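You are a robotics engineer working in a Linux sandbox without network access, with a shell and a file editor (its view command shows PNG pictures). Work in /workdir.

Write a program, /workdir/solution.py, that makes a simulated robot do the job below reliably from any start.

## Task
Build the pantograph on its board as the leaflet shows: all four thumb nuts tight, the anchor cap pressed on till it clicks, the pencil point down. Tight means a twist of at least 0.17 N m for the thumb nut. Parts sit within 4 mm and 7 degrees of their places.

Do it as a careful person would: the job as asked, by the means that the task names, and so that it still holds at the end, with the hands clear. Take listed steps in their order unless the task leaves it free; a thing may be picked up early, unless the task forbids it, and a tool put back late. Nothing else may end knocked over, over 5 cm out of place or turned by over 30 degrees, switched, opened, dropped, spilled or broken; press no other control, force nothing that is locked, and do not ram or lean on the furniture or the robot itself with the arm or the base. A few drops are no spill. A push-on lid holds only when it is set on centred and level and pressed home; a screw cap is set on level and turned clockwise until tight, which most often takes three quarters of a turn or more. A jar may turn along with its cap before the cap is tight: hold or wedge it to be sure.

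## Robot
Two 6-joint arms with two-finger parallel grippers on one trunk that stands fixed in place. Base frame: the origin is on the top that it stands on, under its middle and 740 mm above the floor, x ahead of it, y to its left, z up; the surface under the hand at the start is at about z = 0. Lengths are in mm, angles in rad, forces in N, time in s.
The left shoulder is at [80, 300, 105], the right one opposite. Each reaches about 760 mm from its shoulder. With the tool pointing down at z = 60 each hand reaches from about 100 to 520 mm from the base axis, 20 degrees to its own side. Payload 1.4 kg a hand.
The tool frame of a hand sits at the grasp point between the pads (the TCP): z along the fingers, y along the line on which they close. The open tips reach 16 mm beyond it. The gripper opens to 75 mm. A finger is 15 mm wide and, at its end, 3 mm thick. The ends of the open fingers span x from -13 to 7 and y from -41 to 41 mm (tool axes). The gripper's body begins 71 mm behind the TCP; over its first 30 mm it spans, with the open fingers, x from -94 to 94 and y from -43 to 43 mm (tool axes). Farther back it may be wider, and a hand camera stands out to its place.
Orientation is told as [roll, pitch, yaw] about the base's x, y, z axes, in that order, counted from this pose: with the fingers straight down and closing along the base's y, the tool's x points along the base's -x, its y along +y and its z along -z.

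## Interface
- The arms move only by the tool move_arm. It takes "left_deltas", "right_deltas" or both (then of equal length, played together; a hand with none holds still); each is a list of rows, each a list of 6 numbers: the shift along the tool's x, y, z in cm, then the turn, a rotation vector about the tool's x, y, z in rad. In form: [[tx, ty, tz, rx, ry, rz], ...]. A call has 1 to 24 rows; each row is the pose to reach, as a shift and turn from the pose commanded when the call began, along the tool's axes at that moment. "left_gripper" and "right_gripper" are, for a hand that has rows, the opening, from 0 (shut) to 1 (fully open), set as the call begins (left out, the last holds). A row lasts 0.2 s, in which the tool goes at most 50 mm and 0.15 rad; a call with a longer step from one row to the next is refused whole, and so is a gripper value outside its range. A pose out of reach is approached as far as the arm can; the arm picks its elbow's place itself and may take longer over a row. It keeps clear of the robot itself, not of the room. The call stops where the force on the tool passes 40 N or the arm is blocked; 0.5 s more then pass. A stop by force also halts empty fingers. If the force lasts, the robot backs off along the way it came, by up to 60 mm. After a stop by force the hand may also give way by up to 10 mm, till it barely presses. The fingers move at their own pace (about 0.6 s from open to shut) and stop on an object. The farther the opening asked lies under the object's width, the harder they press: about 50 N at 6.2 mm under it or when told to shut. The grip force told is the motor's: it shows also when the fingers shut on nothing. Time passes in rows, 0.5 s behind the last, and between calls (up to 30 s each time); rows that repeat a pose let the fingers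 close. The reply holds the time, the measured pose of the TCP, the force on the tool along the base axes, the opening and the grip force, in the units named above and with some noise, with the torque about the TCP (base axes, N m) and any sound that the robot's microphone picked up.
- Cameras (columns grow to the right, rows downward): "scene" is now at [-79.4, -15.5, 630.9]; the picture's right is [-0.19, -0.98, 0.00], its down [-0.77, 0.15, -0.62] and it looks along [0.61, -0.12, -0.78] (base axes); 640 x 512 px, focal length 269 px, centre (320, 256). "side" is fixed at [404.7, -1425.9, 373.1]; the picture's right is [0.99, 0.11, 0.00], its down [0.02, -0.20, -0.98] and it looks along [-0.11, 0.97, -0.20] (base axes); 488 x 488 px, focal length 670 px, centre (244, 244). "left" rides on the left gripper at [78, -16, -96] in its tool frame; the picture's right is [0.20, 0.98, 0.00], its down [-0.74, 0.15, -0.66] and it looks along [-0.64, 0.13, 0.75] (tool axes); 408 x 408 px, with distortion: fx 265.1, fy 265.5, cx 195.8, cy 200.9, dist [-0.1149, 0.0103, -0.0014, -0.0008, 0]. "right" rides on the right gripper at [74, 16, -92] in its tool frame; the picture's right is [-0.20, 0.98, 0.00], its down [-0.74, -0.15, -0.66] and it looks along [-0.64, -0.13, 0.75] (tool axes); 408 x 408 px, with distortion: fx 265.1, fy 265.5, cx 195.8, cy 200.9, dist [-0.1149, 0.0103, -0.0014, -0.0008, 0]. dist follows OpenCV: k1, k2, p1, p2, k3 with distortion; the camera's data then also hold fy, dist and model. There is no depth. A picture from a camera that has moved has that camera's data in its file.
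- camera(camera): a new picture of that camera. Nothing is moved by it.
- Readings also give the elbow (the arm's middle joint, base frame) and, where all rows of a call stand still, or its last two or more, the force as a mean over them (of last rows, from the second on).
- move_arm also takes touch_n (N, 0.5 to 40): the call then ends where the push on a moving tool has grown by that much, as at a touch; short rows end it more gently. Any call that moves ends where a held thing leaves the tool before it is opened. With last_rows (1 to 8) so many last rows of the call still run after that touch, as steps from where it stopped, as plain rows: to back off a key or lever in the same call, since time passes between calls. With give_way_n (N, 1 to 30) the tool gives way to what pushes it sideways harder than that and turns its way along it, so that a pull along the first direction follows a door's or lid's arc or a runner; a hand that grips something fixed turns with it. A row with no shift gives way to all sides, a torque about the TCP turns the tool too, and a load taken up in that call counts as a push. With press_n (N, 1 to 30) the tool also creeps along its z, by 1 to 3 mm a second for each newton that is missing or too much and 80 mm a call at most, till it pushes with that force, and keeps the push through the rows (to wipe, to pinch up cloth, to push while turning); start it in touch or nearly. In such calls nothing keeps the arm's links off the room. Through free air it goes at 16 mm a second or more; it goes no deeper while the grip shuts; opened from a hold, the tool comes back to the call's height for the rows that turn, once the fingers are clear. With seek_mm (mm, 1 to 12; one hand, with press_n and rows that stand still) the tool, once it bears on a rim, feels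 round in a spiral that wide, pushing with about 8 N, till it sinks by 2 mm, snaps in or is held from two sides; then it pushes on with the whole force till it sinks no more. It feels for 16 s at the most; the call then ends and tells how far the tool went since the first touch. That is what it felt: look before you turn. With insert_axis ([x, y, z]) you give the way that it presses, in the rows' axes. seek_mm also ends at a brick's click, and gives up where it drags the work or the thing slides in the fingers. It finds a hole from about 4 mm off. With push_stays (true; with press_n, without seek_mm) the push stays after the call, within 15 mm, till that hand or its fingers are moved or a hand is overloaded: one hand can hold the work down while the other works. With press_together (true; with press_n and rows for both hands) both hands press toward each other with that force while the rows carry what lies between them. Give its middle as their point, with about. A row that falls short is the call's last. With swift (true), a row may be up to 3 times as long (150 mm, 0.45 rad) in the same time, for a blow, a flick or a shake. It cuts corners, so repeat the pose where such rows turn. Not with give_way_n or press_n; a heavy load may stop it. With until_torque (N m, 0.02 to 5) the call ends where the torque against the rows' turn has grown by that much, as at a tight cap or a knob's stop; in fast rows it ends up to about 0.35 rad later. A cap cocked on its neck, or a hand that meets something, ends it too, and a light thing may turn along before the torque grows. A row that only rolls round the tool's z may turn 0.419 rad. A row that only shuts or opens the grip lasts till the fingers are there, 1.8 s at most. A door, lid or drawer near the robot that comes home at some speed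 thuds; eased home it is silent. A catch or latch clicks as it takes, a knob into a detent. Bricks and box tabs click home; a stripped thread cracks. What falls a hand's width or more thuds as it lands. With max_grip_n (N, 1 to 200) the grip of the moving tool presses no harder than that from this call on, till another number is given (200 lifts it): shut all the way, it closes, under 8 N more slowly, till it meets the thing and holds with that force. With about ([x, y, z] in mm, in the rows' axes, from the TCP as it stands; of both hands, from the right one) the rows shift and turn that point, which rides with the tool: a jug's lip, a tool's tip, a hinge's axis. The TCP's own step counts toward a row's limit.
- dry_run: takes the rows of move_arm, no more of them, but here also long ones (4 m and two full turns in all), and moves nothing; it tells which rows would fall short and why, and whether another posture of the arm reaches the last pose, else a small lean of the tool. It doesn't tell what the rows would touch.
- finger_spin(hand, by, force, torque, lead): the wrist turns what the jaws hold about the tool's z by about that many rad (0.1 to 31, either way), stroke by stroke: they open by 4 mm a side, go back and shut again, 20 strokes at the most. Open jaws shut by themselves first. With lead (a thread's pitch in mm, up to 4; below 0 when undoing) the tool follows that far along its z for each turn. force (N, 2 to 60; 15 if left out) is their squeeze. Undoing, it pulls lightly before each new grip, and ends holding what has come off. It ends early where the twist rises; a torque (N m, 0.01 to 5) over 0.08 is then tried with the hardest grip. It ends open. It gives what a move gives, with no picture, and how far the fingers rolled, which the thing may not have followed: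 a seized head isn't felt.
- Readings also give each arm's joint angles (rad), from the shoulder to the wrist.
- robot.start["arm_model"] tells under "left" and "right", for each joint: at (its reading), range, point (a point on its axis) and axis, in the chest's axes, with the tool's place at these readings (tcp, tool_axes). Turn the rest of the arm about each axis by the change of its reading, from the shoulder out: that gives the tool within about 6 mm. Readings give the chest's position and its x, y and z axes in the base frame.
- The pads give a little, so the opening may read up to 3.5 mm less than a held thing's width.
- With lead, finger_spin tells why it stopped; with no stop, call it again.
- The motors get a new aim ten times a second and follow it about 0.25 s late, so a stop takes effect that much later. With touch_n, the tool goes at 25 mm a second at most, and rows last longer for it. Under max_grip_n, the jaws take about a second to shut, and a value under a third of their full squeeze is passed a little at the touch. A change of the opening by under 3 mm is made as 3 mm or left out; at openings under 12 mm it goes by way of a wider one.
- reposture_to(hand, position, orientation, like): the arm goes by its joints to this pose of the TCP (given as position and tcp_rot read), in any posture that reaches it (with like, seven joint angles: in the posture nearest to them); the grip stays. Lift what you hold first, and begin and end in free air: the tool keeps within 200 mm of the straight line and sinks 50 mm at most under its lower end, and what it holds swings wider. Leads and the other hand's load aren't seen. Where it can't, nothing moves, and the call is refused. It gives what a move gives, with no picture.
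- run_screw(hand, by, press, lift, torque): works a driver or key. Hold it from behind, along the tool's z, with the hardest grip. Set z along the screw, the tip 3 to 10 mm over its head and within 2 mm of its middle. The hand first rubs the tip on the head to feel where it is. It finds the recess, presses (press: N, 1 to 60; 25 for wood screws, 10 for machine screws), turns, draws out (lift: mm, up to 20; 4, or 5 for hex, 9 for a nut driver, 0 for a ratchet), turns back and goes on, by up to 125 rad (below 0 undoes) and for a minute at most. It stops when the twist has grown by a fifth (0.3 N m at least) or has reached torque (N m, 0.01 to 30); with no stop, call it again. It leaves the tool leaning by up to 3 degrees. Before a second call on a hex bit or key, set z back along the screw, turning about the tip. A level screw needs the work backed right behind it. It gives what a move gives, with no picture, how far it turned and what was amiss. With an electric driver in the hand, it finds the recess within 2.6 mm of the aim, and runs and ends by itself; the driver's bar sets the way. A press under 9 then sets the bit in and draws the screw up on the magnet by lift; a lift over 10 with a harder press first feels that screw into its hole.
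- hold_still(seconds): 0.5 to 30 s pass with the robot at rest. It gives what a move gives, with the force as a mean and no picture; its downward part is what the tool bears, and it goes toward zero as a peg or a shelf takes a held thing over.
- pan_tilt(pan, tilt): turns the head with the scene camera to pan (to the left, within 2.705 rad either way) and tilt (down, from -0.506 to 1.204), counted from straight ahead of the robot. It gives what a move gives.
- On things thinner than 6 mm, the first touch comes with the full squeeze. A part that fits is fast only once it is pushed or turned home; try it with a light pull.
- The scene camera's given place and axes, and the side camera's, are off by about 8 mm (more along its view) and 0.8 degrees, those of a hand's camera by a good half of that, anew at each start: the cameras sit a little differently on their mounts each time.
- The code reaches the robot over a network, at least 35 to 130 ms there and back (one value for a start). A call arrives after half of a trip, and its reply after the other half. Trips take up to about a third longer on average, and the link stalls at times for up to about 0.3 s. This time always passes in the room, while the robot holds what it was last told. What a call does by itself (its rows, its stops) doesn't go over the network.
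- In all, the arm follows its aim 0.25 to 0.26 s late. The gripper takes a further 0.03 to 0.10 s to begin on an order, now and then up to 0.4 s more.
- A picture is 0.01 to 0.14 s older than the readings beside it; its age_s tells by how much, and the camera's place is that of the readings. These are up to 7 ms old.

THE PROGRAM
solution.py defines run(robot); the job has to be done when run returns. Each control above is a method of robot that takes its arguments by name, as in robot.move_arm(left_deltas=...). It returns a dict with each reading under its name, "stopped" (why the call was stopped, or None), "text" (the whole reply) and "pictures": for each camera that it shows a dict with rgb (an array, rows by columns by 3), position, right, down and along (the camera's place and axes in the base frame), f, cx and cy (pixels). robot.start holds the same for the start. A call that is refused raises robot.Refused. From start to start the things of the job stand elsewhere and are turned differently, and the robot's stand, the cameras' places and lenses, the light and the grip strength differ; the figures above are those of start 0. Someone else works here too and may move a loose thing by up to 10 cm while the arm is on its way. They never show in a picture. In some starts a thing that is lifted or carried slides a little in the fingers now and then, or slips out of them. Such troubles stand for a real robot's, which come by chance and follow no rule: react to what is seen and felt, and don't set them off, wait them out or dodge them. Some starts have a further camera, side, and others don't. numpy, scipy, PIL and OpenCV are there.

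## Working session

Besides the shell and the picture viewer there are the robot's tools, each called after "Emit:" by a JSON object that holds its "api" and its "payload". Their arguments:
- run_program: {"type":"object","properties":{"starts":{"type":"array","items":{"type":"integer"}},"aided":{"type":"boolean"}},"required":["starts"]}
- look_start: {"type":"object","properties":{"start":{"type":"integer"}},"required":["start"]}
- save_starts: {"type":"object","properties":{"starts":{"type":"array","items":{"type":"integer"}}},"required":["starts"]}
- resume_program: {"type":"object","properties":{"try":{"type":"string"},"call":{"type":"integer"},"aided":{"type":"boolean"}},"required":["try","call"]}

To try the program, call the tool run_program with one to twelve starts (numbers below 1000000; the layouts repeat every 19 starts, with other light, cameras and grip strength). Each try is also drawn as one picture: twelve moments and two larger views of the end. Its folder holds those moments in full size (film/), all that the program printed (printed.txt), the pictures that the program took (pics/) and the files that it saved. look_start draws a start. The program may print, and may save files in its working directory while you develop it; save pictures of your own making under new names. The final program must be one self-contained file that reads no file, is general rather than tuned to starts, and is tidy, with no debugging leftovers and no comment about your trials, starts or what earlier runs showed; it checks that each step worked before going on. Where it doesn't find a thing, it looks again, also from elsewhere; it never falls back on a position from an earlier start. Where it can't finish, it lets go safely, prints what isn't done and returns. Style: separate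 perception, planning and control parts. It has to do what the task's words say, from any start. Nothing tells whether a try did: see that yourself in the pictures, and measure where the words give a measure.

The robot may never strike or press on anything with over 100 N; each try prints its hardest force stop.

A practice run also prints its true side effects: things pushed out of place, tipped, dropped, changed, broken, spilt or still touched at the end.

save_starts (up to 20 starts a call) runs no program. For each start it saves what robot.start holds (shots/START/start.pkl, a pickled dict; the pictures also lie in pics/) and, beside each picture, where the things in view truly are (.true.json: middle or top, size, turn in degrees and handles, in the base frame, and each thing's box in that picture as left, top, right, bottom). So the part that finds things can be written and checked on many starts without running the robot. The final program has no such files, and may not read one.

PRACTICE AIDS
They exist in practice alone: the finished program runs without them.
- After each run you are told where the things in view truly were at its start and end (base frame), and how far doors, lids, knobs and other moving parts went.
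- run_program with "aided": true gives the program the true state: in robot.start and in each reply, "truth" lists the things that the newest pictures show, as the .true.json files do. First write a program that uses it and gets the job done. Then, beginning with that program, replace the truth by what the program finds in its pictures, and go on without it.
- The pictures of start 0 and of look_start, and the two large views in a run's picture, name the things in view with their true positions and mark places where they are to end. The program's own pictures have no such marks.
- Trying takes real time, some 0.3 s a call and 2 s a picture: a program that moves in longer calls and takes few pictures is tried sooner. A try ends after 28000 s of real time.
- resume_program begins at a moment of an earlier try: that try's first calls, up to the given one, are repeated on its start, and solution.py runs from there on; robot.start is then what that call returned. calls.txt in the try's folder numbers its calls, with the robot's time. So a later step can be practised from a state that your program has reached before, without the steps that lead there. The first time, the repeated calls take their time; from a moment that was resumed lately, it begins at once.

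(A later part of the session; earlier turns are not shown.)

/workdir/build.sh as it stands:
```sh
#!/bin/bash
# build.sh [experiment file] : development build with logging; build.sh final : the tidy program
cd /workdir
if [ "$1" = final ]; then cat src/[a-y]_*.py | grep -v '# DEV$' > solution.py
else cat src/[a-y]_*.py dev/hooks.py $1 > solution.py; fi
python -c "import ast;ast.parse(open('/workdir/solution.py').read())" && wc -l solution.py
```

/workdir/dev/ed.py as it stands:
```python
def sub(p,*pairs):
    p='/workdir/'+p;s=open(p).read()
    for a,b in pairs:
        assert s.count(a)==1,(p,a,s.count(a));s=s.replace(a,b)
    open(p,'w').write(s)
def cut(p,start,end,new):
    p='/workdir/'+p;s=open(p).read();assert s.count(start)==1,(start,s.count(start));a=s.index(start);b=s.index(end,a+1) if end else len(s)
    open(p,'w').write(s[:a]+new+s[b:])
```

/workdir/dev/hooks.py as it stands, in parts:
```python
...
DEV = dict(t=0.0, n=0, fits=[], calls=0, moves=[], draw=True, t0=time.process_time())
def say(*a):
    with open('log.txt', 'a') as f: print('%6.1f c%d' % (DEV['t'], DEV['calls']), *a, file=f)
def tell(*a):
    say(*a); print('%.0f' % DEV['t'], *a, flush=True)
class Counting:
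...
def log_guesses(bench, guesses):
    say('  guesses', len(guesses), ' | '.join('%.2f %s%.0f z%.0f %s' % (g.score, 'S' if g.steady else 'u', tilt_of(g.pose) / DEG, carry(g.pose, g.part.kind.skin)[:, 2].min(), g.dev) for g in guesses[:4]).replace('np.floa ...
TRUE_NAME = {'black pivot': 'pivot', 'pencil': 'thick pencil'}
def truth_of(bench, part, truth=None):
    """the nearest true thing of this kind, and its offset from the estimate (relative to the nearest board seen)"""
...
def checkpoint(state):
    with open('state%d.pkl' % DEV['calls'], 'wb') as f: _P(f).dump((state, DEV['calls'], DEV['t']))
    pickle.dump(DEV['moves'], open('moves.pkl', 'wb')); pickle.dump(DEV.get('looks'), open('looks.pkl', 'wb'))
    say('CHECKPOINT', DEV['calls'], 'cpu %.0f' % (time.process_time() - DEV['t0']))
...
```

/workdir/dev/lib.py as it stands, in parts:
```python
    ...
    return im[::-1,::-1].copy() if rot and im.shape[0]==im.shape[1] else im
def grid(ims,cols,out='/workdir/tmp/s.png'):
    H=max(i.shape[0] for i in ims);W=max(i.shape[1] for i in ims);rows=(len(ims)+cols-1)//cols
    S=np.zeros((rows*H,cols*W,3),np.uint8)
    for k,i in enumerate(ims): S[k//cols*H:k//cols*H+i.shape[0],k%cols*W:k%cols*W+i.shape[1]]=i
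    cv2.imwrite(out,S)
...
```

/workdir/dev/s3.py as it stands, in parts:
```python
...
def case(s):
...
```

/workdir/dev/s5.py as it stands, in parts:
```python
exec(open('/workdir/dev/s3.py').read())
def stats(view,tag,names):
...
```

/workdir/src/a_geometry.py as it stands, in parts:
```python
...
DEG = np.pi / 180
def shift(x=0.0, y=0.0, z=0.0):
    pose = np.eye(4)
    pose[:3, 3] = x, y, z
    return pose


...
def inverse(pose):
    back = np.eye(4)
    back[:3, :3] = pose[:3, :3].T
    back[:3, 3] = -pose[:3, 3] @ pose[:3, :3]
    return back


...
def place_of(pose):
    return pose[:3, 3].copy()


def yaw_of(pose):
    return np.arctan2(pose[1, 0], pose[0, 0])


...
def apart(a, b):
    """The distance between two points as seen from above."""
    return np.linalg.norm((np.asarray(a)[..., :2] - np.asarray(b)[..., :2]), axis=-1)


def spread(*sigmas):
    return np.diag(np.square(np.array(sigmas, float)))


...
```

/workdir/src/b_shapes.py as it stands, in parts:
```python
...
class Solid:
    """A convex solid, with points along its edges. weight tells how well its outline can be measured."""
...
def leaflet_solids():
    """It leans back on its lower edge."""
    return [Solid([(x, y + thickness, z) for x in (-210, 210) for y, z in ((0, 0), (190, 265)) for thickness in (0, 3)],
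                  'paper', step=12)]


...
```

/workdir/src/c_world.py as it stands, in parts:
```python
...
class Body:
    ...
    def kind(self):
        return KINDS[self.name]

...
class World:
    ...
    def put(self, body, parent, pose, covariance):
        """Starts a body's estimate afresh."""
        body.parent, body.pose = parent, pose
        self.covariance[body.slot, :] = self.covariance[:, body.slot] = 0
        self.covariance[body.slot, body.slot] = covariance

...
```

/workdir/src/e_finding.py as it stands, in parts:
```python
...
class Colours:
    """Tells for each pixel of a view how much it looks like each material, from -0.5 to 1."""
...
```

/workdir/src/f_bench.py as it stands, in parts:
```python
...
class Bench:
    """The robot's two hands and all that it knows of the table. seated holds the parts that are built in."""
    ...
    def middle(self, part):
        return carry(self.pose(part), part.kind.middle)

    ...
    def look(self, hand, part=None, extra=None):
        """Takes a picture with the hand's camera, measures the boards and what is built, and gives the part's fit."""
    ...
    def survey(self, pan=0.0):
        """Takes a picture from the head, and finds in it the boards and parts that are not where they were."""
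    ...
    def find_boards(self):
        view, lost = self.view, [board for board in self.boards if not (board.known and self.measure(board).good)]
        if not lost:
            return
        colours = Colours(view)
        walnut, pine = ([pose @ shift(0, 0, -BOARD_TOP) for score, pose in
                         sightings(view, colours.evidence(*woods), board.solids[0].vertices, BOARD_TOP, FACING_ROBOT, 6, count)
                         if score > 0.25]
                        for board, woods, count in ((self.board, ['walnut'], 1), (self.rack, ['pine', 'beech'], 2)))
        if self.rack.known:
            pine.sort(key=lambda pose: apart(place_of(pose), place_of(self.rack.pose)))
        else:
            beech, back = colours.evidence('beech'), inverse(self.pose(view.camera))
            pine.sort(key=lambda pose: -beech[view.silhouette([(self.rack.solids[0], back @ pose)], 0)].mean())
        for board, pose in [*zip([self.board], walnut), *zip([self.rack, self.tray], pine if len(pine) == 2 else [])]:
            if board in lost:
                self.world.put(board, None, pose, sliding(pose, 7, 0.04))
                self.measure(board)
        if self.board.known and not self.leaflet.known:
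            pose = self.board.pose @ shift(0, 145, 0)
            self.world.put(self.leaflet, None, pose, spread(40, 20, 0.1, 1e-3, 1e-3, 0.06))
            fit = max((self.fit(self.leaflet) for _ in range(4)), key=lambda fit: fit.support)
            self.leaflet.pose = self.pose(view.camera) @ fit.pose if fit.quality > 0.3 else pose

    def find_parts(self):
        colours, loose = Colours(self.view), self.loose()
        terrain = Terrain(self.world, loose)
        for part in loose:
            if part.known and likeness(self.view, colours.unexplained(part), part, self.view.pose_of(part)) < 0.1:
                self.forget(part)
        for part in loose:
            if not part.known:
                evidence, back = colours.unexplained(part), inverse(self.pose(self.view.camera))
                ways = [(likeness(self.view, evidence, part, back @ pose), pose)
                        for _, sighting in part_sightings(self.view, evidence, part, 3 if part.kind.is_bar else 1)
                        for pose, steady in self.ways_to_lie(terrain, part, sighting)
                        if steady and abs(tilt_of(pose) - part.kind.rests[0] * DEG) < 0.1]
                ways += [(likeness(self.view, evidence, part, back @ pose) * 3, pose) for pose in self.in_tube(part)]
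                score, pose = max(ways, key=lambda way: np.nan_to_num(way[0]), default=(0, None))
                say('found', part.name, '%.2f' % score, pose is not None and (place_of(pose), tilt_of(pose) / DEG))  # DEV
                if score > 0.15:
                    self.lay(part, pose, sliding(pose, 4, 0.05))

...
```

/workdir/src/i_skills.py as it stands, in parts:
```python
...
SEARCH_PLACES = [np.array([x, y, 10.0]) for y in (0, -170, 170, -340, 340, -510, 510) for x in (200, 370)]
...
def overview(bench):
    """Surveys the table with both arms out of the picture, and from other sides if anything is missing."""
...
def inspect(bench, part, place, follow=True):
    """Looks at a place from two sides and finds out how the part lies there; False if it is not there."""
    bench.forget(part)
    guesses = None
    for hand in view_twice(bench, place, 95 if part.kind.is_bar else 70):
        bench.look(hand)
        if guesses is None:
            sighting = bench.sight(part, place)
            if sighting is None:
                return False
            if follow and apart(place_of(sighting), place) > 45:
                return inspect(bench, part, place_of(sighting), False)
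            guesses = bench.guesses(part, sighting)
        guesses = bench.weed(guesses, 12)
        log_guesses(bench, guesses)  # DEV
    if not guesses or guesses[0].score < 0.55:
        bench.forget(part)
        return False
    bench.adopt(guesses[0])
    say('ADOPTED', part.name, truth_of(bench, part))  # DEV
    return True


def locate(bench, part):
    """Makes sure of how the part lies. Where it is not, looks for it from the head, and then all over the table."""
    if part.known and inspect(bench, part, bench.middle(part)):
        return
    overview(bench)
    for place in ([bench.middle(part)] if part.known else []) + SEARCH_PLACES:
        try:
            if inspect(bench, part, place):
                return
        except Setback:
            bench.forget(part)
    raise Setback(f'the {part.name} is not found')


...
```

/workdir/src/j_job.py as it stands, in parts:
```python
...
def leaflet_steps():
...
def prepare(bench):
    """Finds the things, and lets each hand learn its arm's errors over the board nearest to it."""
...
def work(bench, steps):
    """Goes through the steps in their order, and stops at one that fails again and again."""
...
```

```bash
cd /workdir/dev && cat > s6.py <<'E'
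import sys;sys.argv=['x'];exec(open('/workdir/dev/s3.py').read())
from scipy.optimize import least_squares
ims=[]
for s in (22,25,27,31,33,34,35,37):
    b,tr=case(s);b.find_parts=lambda:None;b.survey()
    res=[]
    for depth,h in ((100,265),(120,265),(134,265),(150,265),(170,265),(190,265)):
        b.leaflet.solids=[Solid([(x, y + t, z) for x in (-210, 210) for y, z in ((0, 0), (depth, h)) for t in (0, 3)],'paper', step=12)]
        pose = b.board.pose @ shift(0, 169, 0)
        b.world.put(b.leaflet, None, pose, spread(40, 20, 0.1, 1e-3, 1e-3, 0.06))
        fit = max((b.fit(b.leaflet) for _ in range(4)), key=lambda fit: fit.support)
        p=inverse(b.board.pose)@b.pose(b.view.camera)@fit.pose
        res.append('%d: q%.2f %s %.1f'%(depth,fit.quality,place_of(p)[:2].round(),yaw_of(p)/DEG))
    print(s,' | '.join(res))
E
python s6.py
```

```text
22 100: q0.53 [ 13. 172.] 1.6 | 120: q0.72 [ 11. 193.] 1.1 | 134: q0.90 [ 10. 178.] 0.6 | 150: q0.88 [ 12. 167.] 1.1 | 170: q0.81 [ 13. 150.] 1.1 | 190: q0.73 [ 13. 131.] 0.8Traceback (most recent call last):
  File "/workdir/dev/s6.py", line 5, in <module>
    b,tr=case(s);b.find_parts=lambda:None;b.survey()
                                          ~~~~~~~~^^
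  File "/workdir/src/f_bench.py", line 120, in survey
    log_look(self, None)  # DEV
    ~~~~~~~~^^^^^^^^^^^^
  File "hooks", line 43, in log_look
ValueError: <x.Body object at 0x7f65dfb4d7c0> is not in list
```

```bash
cd /workdir/dev && sed -i "s/b.find_parts=lambda:None;b.survey()/DEV['fits']=[];b.find_parts=lambda:None;b.survey()/; s/((100,265),(120,265),(134,265),(150,265),(170,265),(190,265))/((128,265),(134,265),(140,265),(146,265))/" s6.py && python s6.py
```

```text
22 128: q0.76 [ 11. 185.] 1.0 | 134: q0.90 [ 10. 178.] 0.6 | 140: q0.99 [ 11. 174.] 0.9 | 146: q0.98 [ 12. 170.] 1.2
25 128: q0.82 [ 11. 187.] 3.6 | 134: q0.94 [ 12. 182.] 3.8 | 140: q0.99 [ 12. 177.] 3.8 | 146: q0.95 [ 12. 172.] 3.5
27 128: q0.74 [ 10. 166.] -3.5 | 134: q0.78 [  9. 160.] -3.7 | 140: q0.96 [  9. 155.] -3.6 | 146: q0.97 [  9. 151.] -3.5
31 128: q0.74 [ 65. 175.] -0.5 | 134: q0.80 [ 66. 169.] -0.0 | 140: q0.96 [ 65. 165.] -0.1 | 146: q0.98 [ 65. 161.] -0.5
33 128: q0.75 [ 15. 172.] -0.3 | 134: q0.82 [ 15. 166.] -0.4 | 140: q0.98 [ 15. 162.] -0.4 | 146: q0.99 [ 15. 157.] -0.3
34 128: q0.78 [ 30. 163.] -6.9 | 134: q0.92 [ 29. 157.] -7.3 | 140: q0.99 [ 29. 153.] -7.0 | 146: q0.99 [ 29. 149.] -6.8
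35 128: q0.49 [  6. 135.] -2.9 | 134: q0.82 [  6. 143.] -2.8 | 140: q0.99 [  6. 137.] -3.1 | 146: q0.96 [  5. 133.] -3.0
37 128: q0.84 [-11. 202.] -0.4 | 134: q0.98 [-11. 197.] -0.5 | 140: q0.99 [-11. 192.] -0.4 | 146: q0.99 [-11. 187.] -0.4
```

```bash
cd /workdir/dev && cat > t.py <<'E'
from ed import *
sub('src/b_shapes.py',("((0, 0), (190, 265))","((0, 0), (143, 265))"))
sub('src/f_bench.py',("""pose = self.board.pose @ shift(0, 145, 0)
            self.world.put(self.leaflet, None, pose, spread(40, 20, 0.1, 1e-3, 1e-3, 0.06))""","""pose = self.board.pose @ shift(15, 160, 0)
            self.world.put(self.leaflet, None, pose, spread(35, 22, 0.1, 1e-3, 1e-3, 0.06))"""))
sub('src/i_skills.py',("""    say('ADOPTED', part.name, truth_of(bench, part))  # DEV
""","""    say('ADOPTED', part.name, truth_of(bench, part))  # DEV
    bench.find_parts(part)
"""),
("""    if part.known and inspect(bench, part, bench.middle(part)):
        return
    overview(bench)
    for place in ([bench.middle(part)] if part.known else []) + SEARCH_PLACES:
""","""    last = bench.middle(part) if part.known else place_of((bench.rack if part.kind.is_bar else bench.tray).pose)
    if part.known and inspect(bench, part, last):
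        return
    overview(bench)
    for place in ([bench.middle(part)] if part.known else []) + sorted(SEARCH_PLACES, key=lambda place: apart(place, last)):
"""))
sub('src/f_bench.py',("""    def find_parts(self):
        colours, loose = Colours(self.view), self.loose()
""","""    def find_parts(self, but=None):
        \"\"\"Forgets the loose parts that the newest view does not show in their places, and seeks those that are lost.\"\"\"
        colours, loose = Colours(self.view), [part for part in self.loose() if part is not but]
"""))
sub('src/j_job.py',("""            bench.look(hand)

""","""            bench.look(hand)
            bench.find_parts()

"""))
E
python t.py; cd ..; cat > exp/f2.py <<'E'
def run(robot):
    robot = Counting(robot)
    bench, steps = Bench(robot), leaflet_steps()
    bench.steps = steps
    prepare(bench)
    checkpoint(bench)
    tell('known', ' '.join(p.name for p in bench.parts if not p.known))
    work(bench, steps[:4])
E
./build.sh exp/f2.py
```

```text
2244 solution.py
```

Emit:
{"api": "run_program", "payload": {"starts": [0,3,5,17], "aided": true}}

```text
start 0: the program ran to its end; ended at 344 s after 196 calls; force stops 0; side effects: none; picture: runs/028_start0/film.png
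truly, at the start (base frame, mm): pantograph board middle [283.0, -66.0, 23.0], turned -91.0 degrees; pivot middle [316.0, -304.0, 34.0], turned -92.0 degrees; pivot middle [241.0, -516.0, 21.0], turned 125.0 degrees; pivot middle [430.0, -395.0, 21.0], turned 118.0 degrees; tracer pivot middle [310.0, -472.0, 34.0], turned -92.0 degrees; plain long bar middle [411.0, 268.0, 30.0], turned -93.0 degrees; socket bar middle [355.0, 271.0, 37.0], turned -93.0 degrees; short bar middle [299.0, 273.0, 30.0], turned -93.0 degrees; short bar middle [243.0, 276.0, 30.0], turned -93.0 degrees; thick pencil middle [383.0, -419.0, 44.0], turned -92.0 degrees; thumb nut middle [216.0, -283.0, 25.0], turned -111.0 degrees; thumb nut middle [436.0, -316.0, 7.0], turned 166.0 degrees; thumb nut middle [363.0, -542.0, 7.0], turned 155.0 degrees; thumb nut middle [391.0, -468.0, 25.0], turned -6.0 degrees; anchor cap middle [280.0, -427.0, 27.0], turned -166.0 degrees; bar board middle [327.0, 272.0, 13.0], turned -93.0 degrees
truly, at the end (base frame, mm): pantograph board middle [283.0, -66.0, 23.0], turned -91.0 degrees; pivot middle [288.0, 1.0, 32.0], turned -29.0 degrees; pivot middle [287.0, -134.0, 32.0], turned -150.0 degrees; pivot middle [355.0, -67.0, 32.0], turned 152.0 degrees; tracer pivot middle [221.0, -66.0, 32.0], turned 27.0 degrees; plain long bar middle [411.0, 268.0, 30.0], turned -93.0 degrees; socket bar middle [355.0, 271.0, 37.0], turned -93.0 degrees; short bar middle [299.0, 273.0, 30.0], turned -93.0 degrees; short bar middle [243.0, 276.0, 30.0], turned -93.0 degrees; thick pencil middle [381.0, -418.0, 44.0], turned -87.0 degrees; thumb nut middle [215.0, -283.0, 25.0], turned -111.0 degrees; thumb nut middle [436.0, -316.0, 7.0], turned 166.0 degrees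; thumb nut middle [363.0, -542.0, 7.0], turned 155.0 degrees; thumb nut middle [391.0, -468.0, 25.0], turned -6.0 degrees; anchor cap middle [280.0, -427.0, 27.0], turned -166.0 degrees; blue drape middle [315.0, 513.0, 18.0], its own corners [[281.0, 526.0, 1.0], [216.0, 453.0, 19.0], [374.0, 501.0, 1.0], [335.0, 597.0, 1.0]], 28% lying open
60 known 
139 DONE the pivot in the left pocket 0
173 SETBACK the pivot in the top pocket the grip has missed
227 DONE the pivot in the top pocket 1
292 DONE the pivot in the right pocket 0
344 DONE the pivot in the tracer pocket 0

start 3: the program ran to its end; ended at 650 s after 331 calls; force stops 0; side effects: none; picture: runs/028_start3/film.png
truly, at the start (base frame, mm): pantograph board middle [280.0, 183.0, 23.0], turned -87.0 degrees; pivot middle [304.0, -69.0, 34.0], turned -96.0 degrees; pivot middle [409.0, -215.0, 21.0], turned 145.0 degrees; pivot middle [293.0, -180.0, 34.0], turned -96.0 degrees; tracer pivot middle [287.0, -236.0, 34.0], turned -96.0 degrees; plain long bar middle [369.0, 540.0, 30.0], turned -87.0 degrees; socket bar middle [313.0, 537.0, 37.0], turned -87.0 degrees; short bar middle [257.0, 533.0, 30.0], turned -87.0 degrees; short bar middle [202.0, 530.0, 30.0], turned -87.0 degrees; thick pencil middle [363.0, -188.0, 44.0], turned -96.0 degrees; thumb nut middle [238.0, -41.0, 25.0], turned 129.0 degrees; thumb nut middle [253.0, -167.0, 25.0], turned -90.0 degrees; thumb nut middle [349.0, -274.0, 25.0], turned -152.0 degrees; thumb nut middle [202.0, -273.0, 11.0], turned 179.0 degrees; anchor cap middle [250.0, -281.0, 9.0], turned 56.0 degrees; leaflet middle [546.0, 186.0, 133.0], turned -86.0 degrees
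truly, at the end (base frame, mm): pantograph board middle [280.0, 183.0, 23.0], turned -87.0 degrees; pivot middle [288.0, 116.0, 32.0], turned -146.0 degrees; pivot middle [281.0, 250.0, 32.0], turned 153.0 degrees; pivot middle [352.0, 186.0, 32.0], turned -87.0 degrees; tracer pivot middle [218.0, 180.0, 32.0], turned -89.0 degrees; plain long bar middle [369.0, 540.0, 30.0], turned -87.0 degrees; socket bar middle [313.0, 537.0, 37.0], turned -87.0 degrees; short bar middle [257.0, 533.0, 30.0], turned -87.0 degrees; short bar middle [202.0, 530.0, 30.0], turned -87.0 degrees; thick pencil middle [361.0, -187.0, 44.0], turned -94.0 degrees; thumb nut middle [238.0, -41.0, 25.0], turned 129.0 degrees; thumb nut middle [253.0, -167.0, 25.0], turned -90.0 degrees; thumb nut middle [349.0, -274.0, 25.0], turned -152.0 degrees; thumb nut middle [202.0, -273.0, 11.0], turned 179.0 degrees; anchor cap middle [250.0, -281.0, 9.0], turned 56.0 degrees; bar board middle [285.0, 535.0, 13.0], turned -87.0 degrees
62 known thumb nut
105 SETBACK the pivot in the left pocket the black pivot is no longer where it was
174 SETBACK the pivot in the left pocket the black pivot is no longer where it was
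290 SETBACK the pivot in the left pocket the left arm was stopped: out of reach
348 DONE the pivot in the left pocket 3
406 SETBACK the pivot in the top pocket the black pivot is no longer where it was
498 DONE the pivot in the top pocket 1
551 DONE the pivot in the right pocket 0
650 DONE the pivot in the tracer pocket 0

start 5: the program crashed; ended at 1288 s after 656 calls; force stops 0; side effects: none; picture: runs/028_start5/film.png
truly, at the start (base frame, mm): pantograph board middle [376.0, 142.0, 23.0], turned -91.0 degrees; pivot middle [380.0, -101.0, 34.0], turned -90.0 degrees; pivot middle [497.0, -220.0, 21.0], turned -39.0 degrees; pivot middle [339.0, -315.0, 21.0], turned 30.0 degrees; tracer pivot middle [380.0, -269.0, 34.0], turned -90.0 degrees; plain long bar middle [420.0, 475.0, 30.0], turned -92.0 degrees; socket bar middle [364.0, 477.0, 37.0], turned -92.0 degrees; short bar middle [308.0, 479.0, 30.0], turned -92.0 degrees; short bar middle [252.0, 480.0, 30.0], turned -92.0 degrees; thick pencil middle [451.0, -214.0, 44.0], turned -90.0 degrees; thumb nut middle [283.0, -89.0, 25.0], turned -32.0 degrees; thumb nut middle [388.0, -179.0, 25.0], turned -95.0 degrees; thumb nut middle [443.0, -90.0, 25.0], turned -146.0 degrees; thumb nut middle [483.0, -273.0, 25.0], turned -147.0 degrees; anchor cap middle [317.0, -205.0, 27.0], turned 39.0 degrees; bar board middle [336.0, 478.0, 13.0], turned -92.0 degrees
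truly, at the end (base frame, mm): pantograph board middle [376.0, 142.0, 23.0], turned -91.0 degrees; pivot middle [382.0, 209.0, 32.0], turned -31.0 degrees; pivot middle [135.0, -25.0, 21.0], turned 118.0 degrees; pivot middle [448.0, 141.0, 32.0], turned 150.0 degrees; tracer pivot middle [380.0, -269.0, 34.0], turned -90.0 degrees; plain long bar middle [420.0, 475.0, 30.0], turned -92.0 degrees; socket bar middle [364.0, 477.0, 37.0], turned -92.0 degrees; short bar middle [308.0, 479.0, 30.0], turned -92.0 degrees; short bar middle [252.0, 480.0, 30.0], turned -92.0 degrees; thick pencil middle [450.0, -214.0, 44.0], turned -90.0 degrees; thumb nut middle [283.0, -89.0, 25.0], turned -32.0 degrees; thumb nut middle [388.0, -179.0, 25.0], turned -95.0 degrees; thumb nut middle [443.0, -90.0, 25.0], turned -146.0 degrees; thumb nut middle [483.0, -273.0, 25.0], turned -147.0 degrees; anchor cap middle [317.0, -205.0, 27.0], turned 39.0 degrees; bar board middle [336.0, 478.0, 13.0], turned -92.0 degrees
70 known socket bar
139 DONE the pivot in the left pocket 0
314 SETBACK the pivot in the top pocket the black pivot does not go in
419 SETBACK the pivot in the top pocket no way to take the black pivot to its place
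545 DONE the pivot in the top pocket 2
674 SETBACK the pivot in the right pocket the black pivot is not found
807 SETBACK the pivot in the right pocket the black pivot is not found
935 SETBACK the pivot in the right pocket the black pivot is not found
1070 SETBACK the pivot in the right pocket the black pivot is not found
1173 SETBACK the pivot in the right pocket the black pivot is not found
1284 SETBACK the pivot in the right pocket the black pivot is not found
Traceback (most recent call last):
  File "solution.py", line 2244, in run
    work(bench, steps[:4])
    ~~~~^^^^^^^^^^^^^^^^^^
  File "solution.py", line 2118, in work
    carry_out(bench, seat, attempt)
    ~~~~~~~~~^^^^^^^^^^^^^^^^^^^^^^
  File "solution.py", line 2079, in carry_out
    transfer = fetch(bench, seat, attempt)
  File "solution.py", line 2067, in fetch
    locate(bench, part)
    ~~~~~~^^^^^^^^^^^^^
  File "solution.py", line 1779, in locate
    raise Setback(f'the {part.name} is not found')
<run_path>.Setback: the black pivot is not found

start 17: the program ran to its end; ended at 274 s after 172 calls; force stops 0; side effects: none; picture: runs/028_start17/film.png
truly, at the start (base frame, mm): pantograph board middle [384.0, -16.0, 23.0], turned -90.0 degrees; pivot middle [241.0, -250.0, 21.0], turned 88.0 degrees; pivot middle [492.0, -278.0, 21.0], turned -157.0 degrees; pivot middle [366.0, -349.0, 34.0], turned -90.0 degrees; tracer pivot middle [366.0, -405.0, 34.0], turned -90.0 degrees; plain long bar middle [431.0, 339.0, 30.0], turned -73.0 degrees; socket bar middle [377.0, 322.0, 37.0], turned -73.0 degrees; short bar middle [324.0, 306.0, 30.0], turned -73.0 degrees; short bar middle [270.0, 290.0, 30.0], turned -73.0 degrees; thick pencil middle [437.0, -349.0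, 44.0], turned -90.0 degrees; thumb nut middle [382.0, -231.0, 25.0], turned 75.0 degrees; thumb nut middle [280.0, -465.0, 7.0], turned -43.0 degrees; thumb nut middle [492.0, -393.0, 7.0], turned 83.0 degrees; thumb nut middle [376.0, -290.0, 25.0], turned -55.0 degrees; anchor cap middle [486.0, -244.0, 9.0], turned 96.0 degrees; bar board middle [350.0, 314.0, 13.0], turned -73.0 degrees
truly, at the end (base frame, mm): pantograph board middle [384.0, -16.0, 23.0], turned -90.0 degrees; pivot middle [389.0, -83.0, 32.0], turned 90.0 degrees; pivot middle [456.0, -16.0, 32.0], turned -150.0 degrees; pivot middle [389.0, 51.0, 32.0], turned -149.0 degrees; tracer pivot middle [322.0, -16.0, 32.0], turned -30.0 degrees; plain long bar middle [431.0, 339.0, 30.0], turned -73.0 degrees; socket bar middle [377.0, 322.0, 37.0], turned -73.0 degrees; short bar middle [324.0, 306.0, 30.0], turned -73.0 degrees; short bar middle [270.0, 290.0, 30.0], turned -73.0 degrees; thick pencil middle [436.0, -350.0, 44.0], turned -90.0 degrees; thumb nut middle [382.0, -231.0, 25.0], turned 75.0 degrees; thumb nut middle [280.0, -465.0, 7.0], turned -43.0 degrees; thumb nut middle [492.0, -393.0, 7.0], turned 83.0 degrees; thumb nut middle [376.0, -290.0, 25.0], turned -55.0 degrees; anchor cap middle [486.0, -244.0, 9.0], turned 96.0 degrees; leaflet middle [610.0, -20.0, 133.0], turned -90.0 degrees
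60 known 
105 DONE the pivot in the left pocket 0
171 DONE the pivot in the top pocket 0
220 DONE the pivot in the right pocket 0
274 DONE the pivot in the tracer pocket 0
```

```bash
cd /workdir/runs/028_start0 && sed 's/np.float64//g' log.txt | awk '$1>139 && $1<228' | cut -c1-260
```

```text
 146.4 c72   look 72 r: pivot_board 50 q0.94 d0.2/2
 146.4 c72   guesses 12 0.92 S0 z-0 [((0.94), 0.78)] | 0.92 S0 z-0 [((0.94), 0.77)] | 0.92 S0 z-0 [((0.95), 0.77)] | 0.90 S90 z-0 [((0.9), 0.78)]
 153.4 c74   look 74 r: pivot_board 36 q0.95 d0.2/1
 153.4 c74   guesses 12 0.82 S90 z1 [((0.9), 0.78), ((0.65), 0.72)] | 0.81 S0 z-0 [((0.94), 0.78), ((0.63), 0.66)] | 0.81 S0 z-0 [((0.94), 0.77), ((0.63), 0.66)] | 0.81 S0 z-0 [((0.95), 0.77), ((0.63), 0.66)]
 153.4 c74 ADOPTED black pivot true-est [-10.4   1.6] low 0.0/0.0 tilt 0/90
 153.4 c74 found pencil 0.00 (array([ 374.79, -431.36,    4.  ]), (0.0010783968928480252))
 153.4 c74 found tracer pivot 0.73 (array([ 300.36, -481.1 ,   13.  ]), (0.0))
 153.4 c74 found black pivot -0.20 (array([ 222.05, -535.35,    0.  ]), (0.0))
 153.4 c74 found thumb nut 0.50 (array([ 429.06, -330.94,    0.  ]), (0.0))
 153.4 c74 PLAN black pivot cost 19.2 take 0.3 direct inf right relay grip [-11.    0.   26.5] lean -90 q [-0.24  0.68 -0.24 -0.48  0.02  0.2 ] [ 1.41  0.54 -0.04 -0.55  0.02  0.15]
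 163.2 c77   look 77 r: black_pivot 26 q0.69 d0.2/67; pivot_board 40 q0.95 d0.6/2; !black_pivot 30 q0.52 d1.6/16; !black_pivot 30 q0.52 d1.6/16; !black_pivot 29 q0.53 d2.3/52
 165.4 c79   look 79 r: pivot_board 31 q0.94 d0.2/1; black_pivot 29 q0.70 d1.7/22
 167.6 c81   look 81 r: pivot_board 27 q0.79 d0.3/1; black_pivot 23 q0.58 d0.8/12
 169.0 c83   look 83 r: pivot_board 28 q0.76 d0.2/1; !black_pivot 21 q0.50 d0.4/6
 169.0 c83 before grip true-est [-10.1   0.5] low 0.0/0.6 tilt 0/90
 171.3 c85 gripped 0.0 38.6
 172.6 c86 SETBACK the pivot in the top pocket the grip has missed
 179.4 c91   look 91 r: pivot_board 53 q0.93 d0.6/2
 179.4 c91   guesses 12 0.93 S0 z-0 [((0.96), 0.78)] | 0.93 S0 z-0 [((0.96), 0.78)] | 0.92 S0 z-0 [((0.94), 0.78)] | 0.89 S90 z-0 [((0.9), 0.75)]
 186.3 c93   look 93 r: pivot_board 41 q0.98 d0.7/3
 186.3 c93   guesses 12 0.83 S0 z-1 [((0.96), 0.78), ((0.67), 0.66)] | 0.82 S0 z-1 [((0.94), 0.78), ((0.67), 0.66)] | 0.82 S90 z1 [((0.9), 0.75), ((0.66), 0.74)] | 0.82 S90 z1 [((0.9), 0.74), ((0.66), 0.74)]
 186.3 c93 ADOPTED black pivot true-est [0.2 0.2] low 0.0/-0.0 tilt 0/0
 186.3 c93 found pencil -0.01 (array([ 374.59, -431.6 ,    3.99]), (0.0012943459087999829))
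 186.3 c93 found black pivot -0.18 (array([ 222.25, -535.37,    0.  ]), (0.0))
 186.3 c93 found thumb nut 0.00 False
 186.3 c93 PLAN black pivot cost 1.0 take 0.7 direct 1.0 right final grip [ 0.  0. 36.] lean -0 q [-0.21  0.56 -0.12 -0.48  0.02  0.59] [ 0.71  0.55 -0.16 -0.43  0.02  0.29]
 194.8 c96   look 96 r: black_pivot 24 q0.81 d0.3/63; pivot_board 48 q0.98 d0.3/1; black_pivot 29 q0.95 d0.3/41
 197.2 c98   look 98 r: pivot_board 42 q0.95 d0.3/1; black_pivot 28 q0.94 d0.1/13
 199.4 c100   look 100 r: pivot_board 36 q0.89 d0.1/0; !black_pivot 19 q0.46 d0.1/5
 199.4 c101   look 101 r: pivot_board 36 q0.89 d0.0/0; !black_pivot 19 q0.46 d0.1/5
 199.4 c101 before grip true-est [0.2 0.5] low 0.0/-0.2 tilt 0/0
 201.9 c103 gripped 4.6 50.1
 201.9 c103 in hand [ 0.05  0.29  0.25  0.78  1.79 -0.24]
 204.0 c105   look 105 r: pivot_board 39 q0.95 d0.3/1; black_pivot 28 q0.97 d1.1/11
 204.0 c105 grip check [ 0.84  0.12  0.44 -1.58 -8.21 -0.81] true-est [-0.1 -0.1] low 17.0/17.2 tilt 0/0
 212.1 c108   look 108 r: board 72 q0.94 d0.8/2; black_pivot 33 q0.95 d0.8/7; black_pivot 26 q0.93 d0.1/6
 212.1 c108 grip check [ 0.   -0.07  0.02 -2.13  0.65 -5.1 ] true-est [-0.4  0.1] low 33.0/31.4 tilt 2/1
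 214.1 c110   look 110 r: board 56 q0.96 d0.6/1; black_pivot 33 q0.93 d0.6/3
 214.1 c110 line up [-1.    1.56  4.41  9.21 -7.31  1.75]
 215.5 c111 line up [  0.54   1.09   2.7    7.35 -15.93   0.81]
 216.7 c112 line up [  0.41   0.25   1.5    4.15 -16.26   1.6 ]
 217.9 c114   look 114 r: board 60 q0.96 d0.5/2; black_pivot 34 q0.92 d0.4/2
 217.9 c114 line up [ -0.02  -0.39   0.72   2.11 -16.44   0.32]
 219.3 c116   look 116 r: board 60 q0.96 d1.0/2; black_pivot 33 q0.87 d0.6/2
 219.3 c116 line up [  0.19  -0.39   0.47  10.83 -10.79  -1.8 ]
 220.7 c118   look 118 r: board 60 q0.96 d0.2/1; black_pivot 34 q0.94 d0.3/1
 220.7 c118 line up [ 0.32 -0.78  0.51 11.16 -8.64 -3.85]
 222.1 c120   look 120 r: board 60 q0.96 d0.3/0; black_pivot 34 q0.94 d0.2/2
 222.1 c120 line up [-0.05 -0.26  0.44 14.91 -6.65 -3.56]
 224.1 c122   look 122 r: board 49 q0.96 d0.8/2; black_pivot 34 q0.89 d0.3/1
 224.1 c122 sunk [  0.2   -0.59  -1.28 -15.53  29.59   3.02] true-est [-0.8  0.4] low 11.0/9.4 tilt 2/2
 227.3 c125   look 125 r: board 70 q0.95 d0.5/1; black_pivot 34 q0.92 d0.1/2; black_pivot 31 q0.88 d1.2/15
 227.3 c125 SEATED black pivot [-0.6  -0.48 -0.1   0.83 -6.87 12.77] true-est [0.2 1. ] low 11.0/10.9 tilt 0/0
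 227.3 c125 CHECKPOINT 125 cpu 47
 227.3 c125 DONE the pivot in the top pocket 1
 227.3 c125 CHECKPOINT 125 cpu 47
```

```bash
cd /workdir/runs/028_start3 && sed 's/np.float64//g' log.txt | awk '$1>62 && $1<291' | grep -v 'line up' | cut -c1-230
```

```text
  63.9 c21   look 21 r: finger 78 q0.87 d0.2/2; finger 71 q0.82 d0.1/1; pivot_board 70 q0.94 d2.2/4
  63.9 c21   guesses 12 0.97 S0 z13 [((0.93), 0.89)] | 0.95 S0 z13 [((0.9), 0.89)] | 0.87 S0 z18 [((0.82), 0.8)] | 0.87 S0 z13 [((0.74), 0.87)]
  70.4 c23   look 23 r: finger 77 q0.88 d0.1/1; finger 73 q0.74 d0.0/0; pivot_board 79 q0.90 d0.5/2
  70.4 c23   guesses 12 0.94 S0 z13 [((0.93), 0.89), ((0.83), 0.87)] | 0.93 S0 z12 [((0.9), 0.89), ((0.83), 0.87)] | 0.88 S0 z14 [((0.82), 0.8), ((0.81), 0.86)] | 0.86 S0 z14 [((0.73), 0.8), ((0.81), 0.86)]
  70.4 c23 ADOPTED black pivot true-est [0.1 1. ] low 13.0/13.0 tilt 0/0
  70.4 c23 found pencil 0.00 (array([ 370.24, -187.76,    4.  ]), (0.00018014826250809912))
  70.4 c23 found thumb nut 0.82 (array([ 358.35, -275.14,   18.  ]), (0.0))
  70.4 c23 found anchor cap 0.85 (array([ 258.15, -282.33,    0.  ]), (0.0))
  70.4 c23 PLAN black pivot cost 4.6 take 3.0 direct 4.6 left final grip [ 3.21  1.85 37.23] lean 16 q [-1.27  0.89 -0.69 -0.34  0.25 -1.97] [-0.43  0.27  0.34 -0.34  0.14 -0.52]
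 102.8 c31   look 31 l: black_pivot 35 q0.83 d0.4/16; finger 75 q0.89 d0.1/1; finger 52 q0.92 d0.1/3; pivot_board 43 q0.95 d4.0/6; black_pivot 34 q0.72 d1.2/5
 105.1 c33   look 33 l: finger 76 q0.83 d0.1/2; finger 58 q0.95 d0.0/1; pivot_board 31 q0.97 d2.4/5; !black_pivot 32 q0.47 d0.4/7
 105.1 c33 SETBACK the pivot in the left pocket the black pivot is no longer where it was
 135.2 c42   look 42 r: finger 78 q0.87 d0.1/1; finger 71 q0.82 d0.1/0; pivot_board 69 q0.97 d1.1/2
 135.2 c42   guesses 12 0.94 S0 z13 [((0.9), 0.87)] | 0.93 S0 z13 [((0.86), 0.88)] | 0.93 S0 z13 [((0.86), 0.87)] | 0.86 u127 z14 [((0.89), 0.82)]
 141.3 c44   look 44 r: finger 78 q0.85 d0.1/1; finger 76 q0.82 d0.1/1; pivot_board 76 q0.99 d1.0/2
 141.3 c44   guesses 12 0.92 S0 z12 [((0.86), 0.87), ((0.84), 0.89)] | 0.92 S0 z12 [((0.9), 0.87), ((0.81), 0.88)] | 0.92 S0 z12 [((0.86), 0.88), ((0.83), 0.88)] | 0.88 S0 z14 [((0.76), 0.79), ((0.84), 0.88)]
 141.3 c44 ADOPTED black pivot true-est [0.1 1.2] low 13.0/13.0 tilt 0/0
 141.3 c44 found pencil 0.00 (array([ 368.32, -187.08,    4.  ]), (0.00043606525548809083))
 141.3 c44 PLAN black pivot cost 5.6 take 4.0 direct 5.6 left final grip [ 3.21  1.85 37.23] lean 16 q [-1.27  0.9  -0.7  -0.33  0.25 -1.94] [-0.43  0.26  0.35 -0.35  0.13 -0.52]
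 172.1 c52   look 52 l: black_pivot 35 q0.80 d0.4/34; finger 76 q0.90 d0.1/1; finger 59 q0.95 d0.0/1; pivot_board 39 q0.97 d1.2/3; black_pivot 29 q0.70 d1.1/14; black_pivot 29 q0.70 d1.1/14; black_pivot 27 q0.72 d1.4/2
 174.2 c54   look 54 l: finger 77 q0.86 d0.1/1; finger 57 q0.95 d0.0/1; pivot_board 33 q0.97 d0.9/2; !black_pivot 31 q0.54 d0.4/2
 174.2 c54 SETBACK the pivot in the left pocket the black pivot is no longer where it was
 203.5 c63   look 63 r: pivot_board 39 q0.90 d1.4/4
 203.5 c63   guesses 12 0.76 S0 z-0 [((0.79), 0.62)] | 0.76 S0 z-0 [((0.79), 0.61)] | 0.75 S0 z-0 [((0.78), 0.61)] | 0.75 u3 z2 [((0.88), 0.62)]
 210.8 c65   look 65 r: pivot_board 40 q0.97 d0.8/3
 210.8 c65   guesses 12 0.78 S0 z-0 [((0.79), 0.62), ((0.78), 0.71)] | 0.78 S0 z-0 [((0.79), 0.61), ((0.78), 0.71)] | 0.78 S0 z-0 [((0.78), 0.61), ((0.78), 0.72)] | 0.75 u1 z-0 [((0.88), 0.62), ((0.79), 0.71)]
 210.8 c65 ADOPTED black pivot true-est [0.  0.8] low 0.0/-0.0 tilt 0/0
 210.8 c65 found pencil 0.00 (array([ 369.21, -185.89,    4.  ]), (0.0005547505545080038))
 210.8 c65 found black pivot -0.05 (array([259.2 ,   8.96,   0.  ]), (0.0))
 210.8 c65 found thumb nut 0.08 (array([ 360.18, -273.23,   18.  ]), (0.0))
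 210.8 c65 PLAN black pivot cost 7.0 take 1.0 direct 13.0 right relay grip [ 0.  0. 36.] lean -0 q [ 0.27  0.56 -0.11 -0.41  0.03  0.44] [ 1.4   0.44  0.05 -0.47  0.04 -0.05]
 216.4 c67   look 67 r: black_pivot 33 q0.81 d0.2/2; pivot_board 44 q0.93 d0.6/2; black_pivot 32 q0.96 d0.1/8
 218.5 c69   look 69 r: pivot_board 43 q0.93 d0.2/0; black_pivot 30 q0.93 d0.1/9
 220.6 c71   look 71 r: pivot_board 41 q0.93 d0.3/2; black_pivot 21 q0.94 d0.0/5
 221.9 c73   look 73 r: pivot_board 40 q0.93 d0.5/1; black_pivot 17 q0.91 d0.1/3
 221.9 c73 before grip true-est [0.  0.9] low 0.0/-0.1 tilt 0/0
 224.2 c75 gripped 4.5 59.8
 224.2 c75 in hand [ 0.29 -0.03  0.18  6.61 -1.09 -7.48]
 226.1 c77   look 77 r: pivot_board 42 q0.93 d0.5/2; black_pivot 31 q0.97 d1.2/20
 226.1 c77 grip check [  0.99   0.07   0.34   0.35 -11.12  14.51] true-est [-0.3  0.1] low 16.0/15.5 tilt 1/1
 233.2 c80   look 80 r: pivot_board 8 q0.89 d1.7/4; board 60 q0.95 d1.5/4; black_pivot 31 q0.94 d0.2/5
 233.2 c80 grip check [ 0.1  -0.01  0.18  0.35 -1.88  3.23] true-est [1.5 1.5] low 26.0/25.6 tilt 1/1
 236.7 c82 set down true-est [1.1 2.9] low 0.0/-0.0 tilt 1/0
 239.6 c84 CHECKPOINT 84 cpu 36
 241.8 c86   look 86 r: pivot_board 12 q0.86 d0.2/0; board 45 q0.95 d1.5/3
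 241.8 c86   guesses 12 0.90 S0 z-0 [((0.95), 0.73)] | 0.90 S0 z-0 [((0.95), 0.72)] | 0.89 S0 z-0 [((0.92), 0.73)] | 0.87 u7 z2 [((0.98), 0.76)]
 248.5 c88   look 88 r: board 40 q0.98 d2.3/4
 248.5 c88   guesses 12 0.84 S0 z-2 [((0.95), 0.73), ((0.95), 0.49)] | 0.84 S0 z-2 [((0.95), 0.72), ((0.95), 0.48)] | 0.83 S0 z-2 [((0.92), 0.73), ((0.95), 0.49)] | 0.80 u1 z-2 [((0.98), 0.76), ((0.97), 0.48)]
 248.5 c88 ADOPTED black pivot true-est [-0.8  0.8] low 0.0/-0.0 tilt 0/0
 248.5 c88 found pencil 0.77 (array([ 73.72, -46.49,   5.3 ]), (90.0))
 248.5 c88 found black pivot 0.00 False
 248.5 c88 found thumb nut 0.00 False
 248.5 c88 PLAN black pivot cost 1.5 take 1.1 direct 1.5 left final grip [ 0.  0. 36.] lean -0 q [-1.55  0.07  0.52 -0.6  -0.04 -1.34] [-0.2   0.05  0.51 -0.56 -0.03  0.02]
 287.2 c97   look 97 l: black_pivot 33 q0.95 d0.8/28; black_pivot 37 q0.97 d3.3/5
 289.3 c99   look 99 l: black_pivot 34 q0.86 d1.6/6
 290.2 c100 SETBACK the pivot in the left pocket the left arm was stopped: out of reach
```

```bash
cd /workdir && python - <<'E'
import cv2,numpy as np
fs=['028_start0/o0072','028_start0/o0074','028_start0/o0093','028_start3/o0031','028_start3/o0033','028_start3/o0088']
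ims=[]
for f in fs:
    im=cv2.imread(f'runs/{f}.jpg');im=cv2.resize(im,(612,612),interpolation=cv2.INTER_AREA);cv2.putText(im,f,(3,15),0,.5,(0,0,255),1);ims.append(im)
cv2.imwrite('tmp/s.png',np.vstack([np.hstack(ims[:3]),np.hstack(ims[3:])]))
E
cat > dev/o.py <<'E'
# o.py RUN call call ... [RUN call ...] : overlays side by side
import cv2,numpy as np,sys,glob
ims=[];size=int(sys.argv[1]) if sys.argv[1].isdigit() and '_' not in sys.argv[1] else 600
for a in sys.argv[1+sys.argv[1].isdigit():]:
    if '_' in a: run=a if 'start' in a else a.replace('_','_start');continue
    im=cv2.imread(f'/workdir/runs/{run}/o{int(a):04d}.jpg');im=cv2.resize(im,(size,size),interpolation=cv2.INTER_AREA);cv2.putText(im,run+' '+a,(3,15),0,.5,(0,0,255),1);ims.append(im)
c=min(len(ims),1800//size)
while len(ims)%c: ims.append(ims[0]*0)
cv2.imwrite('/workdir/tmp/s.png',np.vstack([np.hstack(ims[k:k+c]) for k in range(0,len(ims),c)]))
E
cat > dev/lg <<'E'
#!/bin/bash
# lg RUN_START t0 t1 [grep -v pattern] [width]
sed 's/np.float64//g; s/array//g; s/  */ /g' /workdir/runs/${1/_/_start}/log.txt | awk -v a=$2 -v b=$3 '$1>=a && $1<=b' | grep -Ev "${4:-zzzz}" | cut -c1-${5:-220}
E
chmod +x dev/lg
```

```text
(no output)
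```

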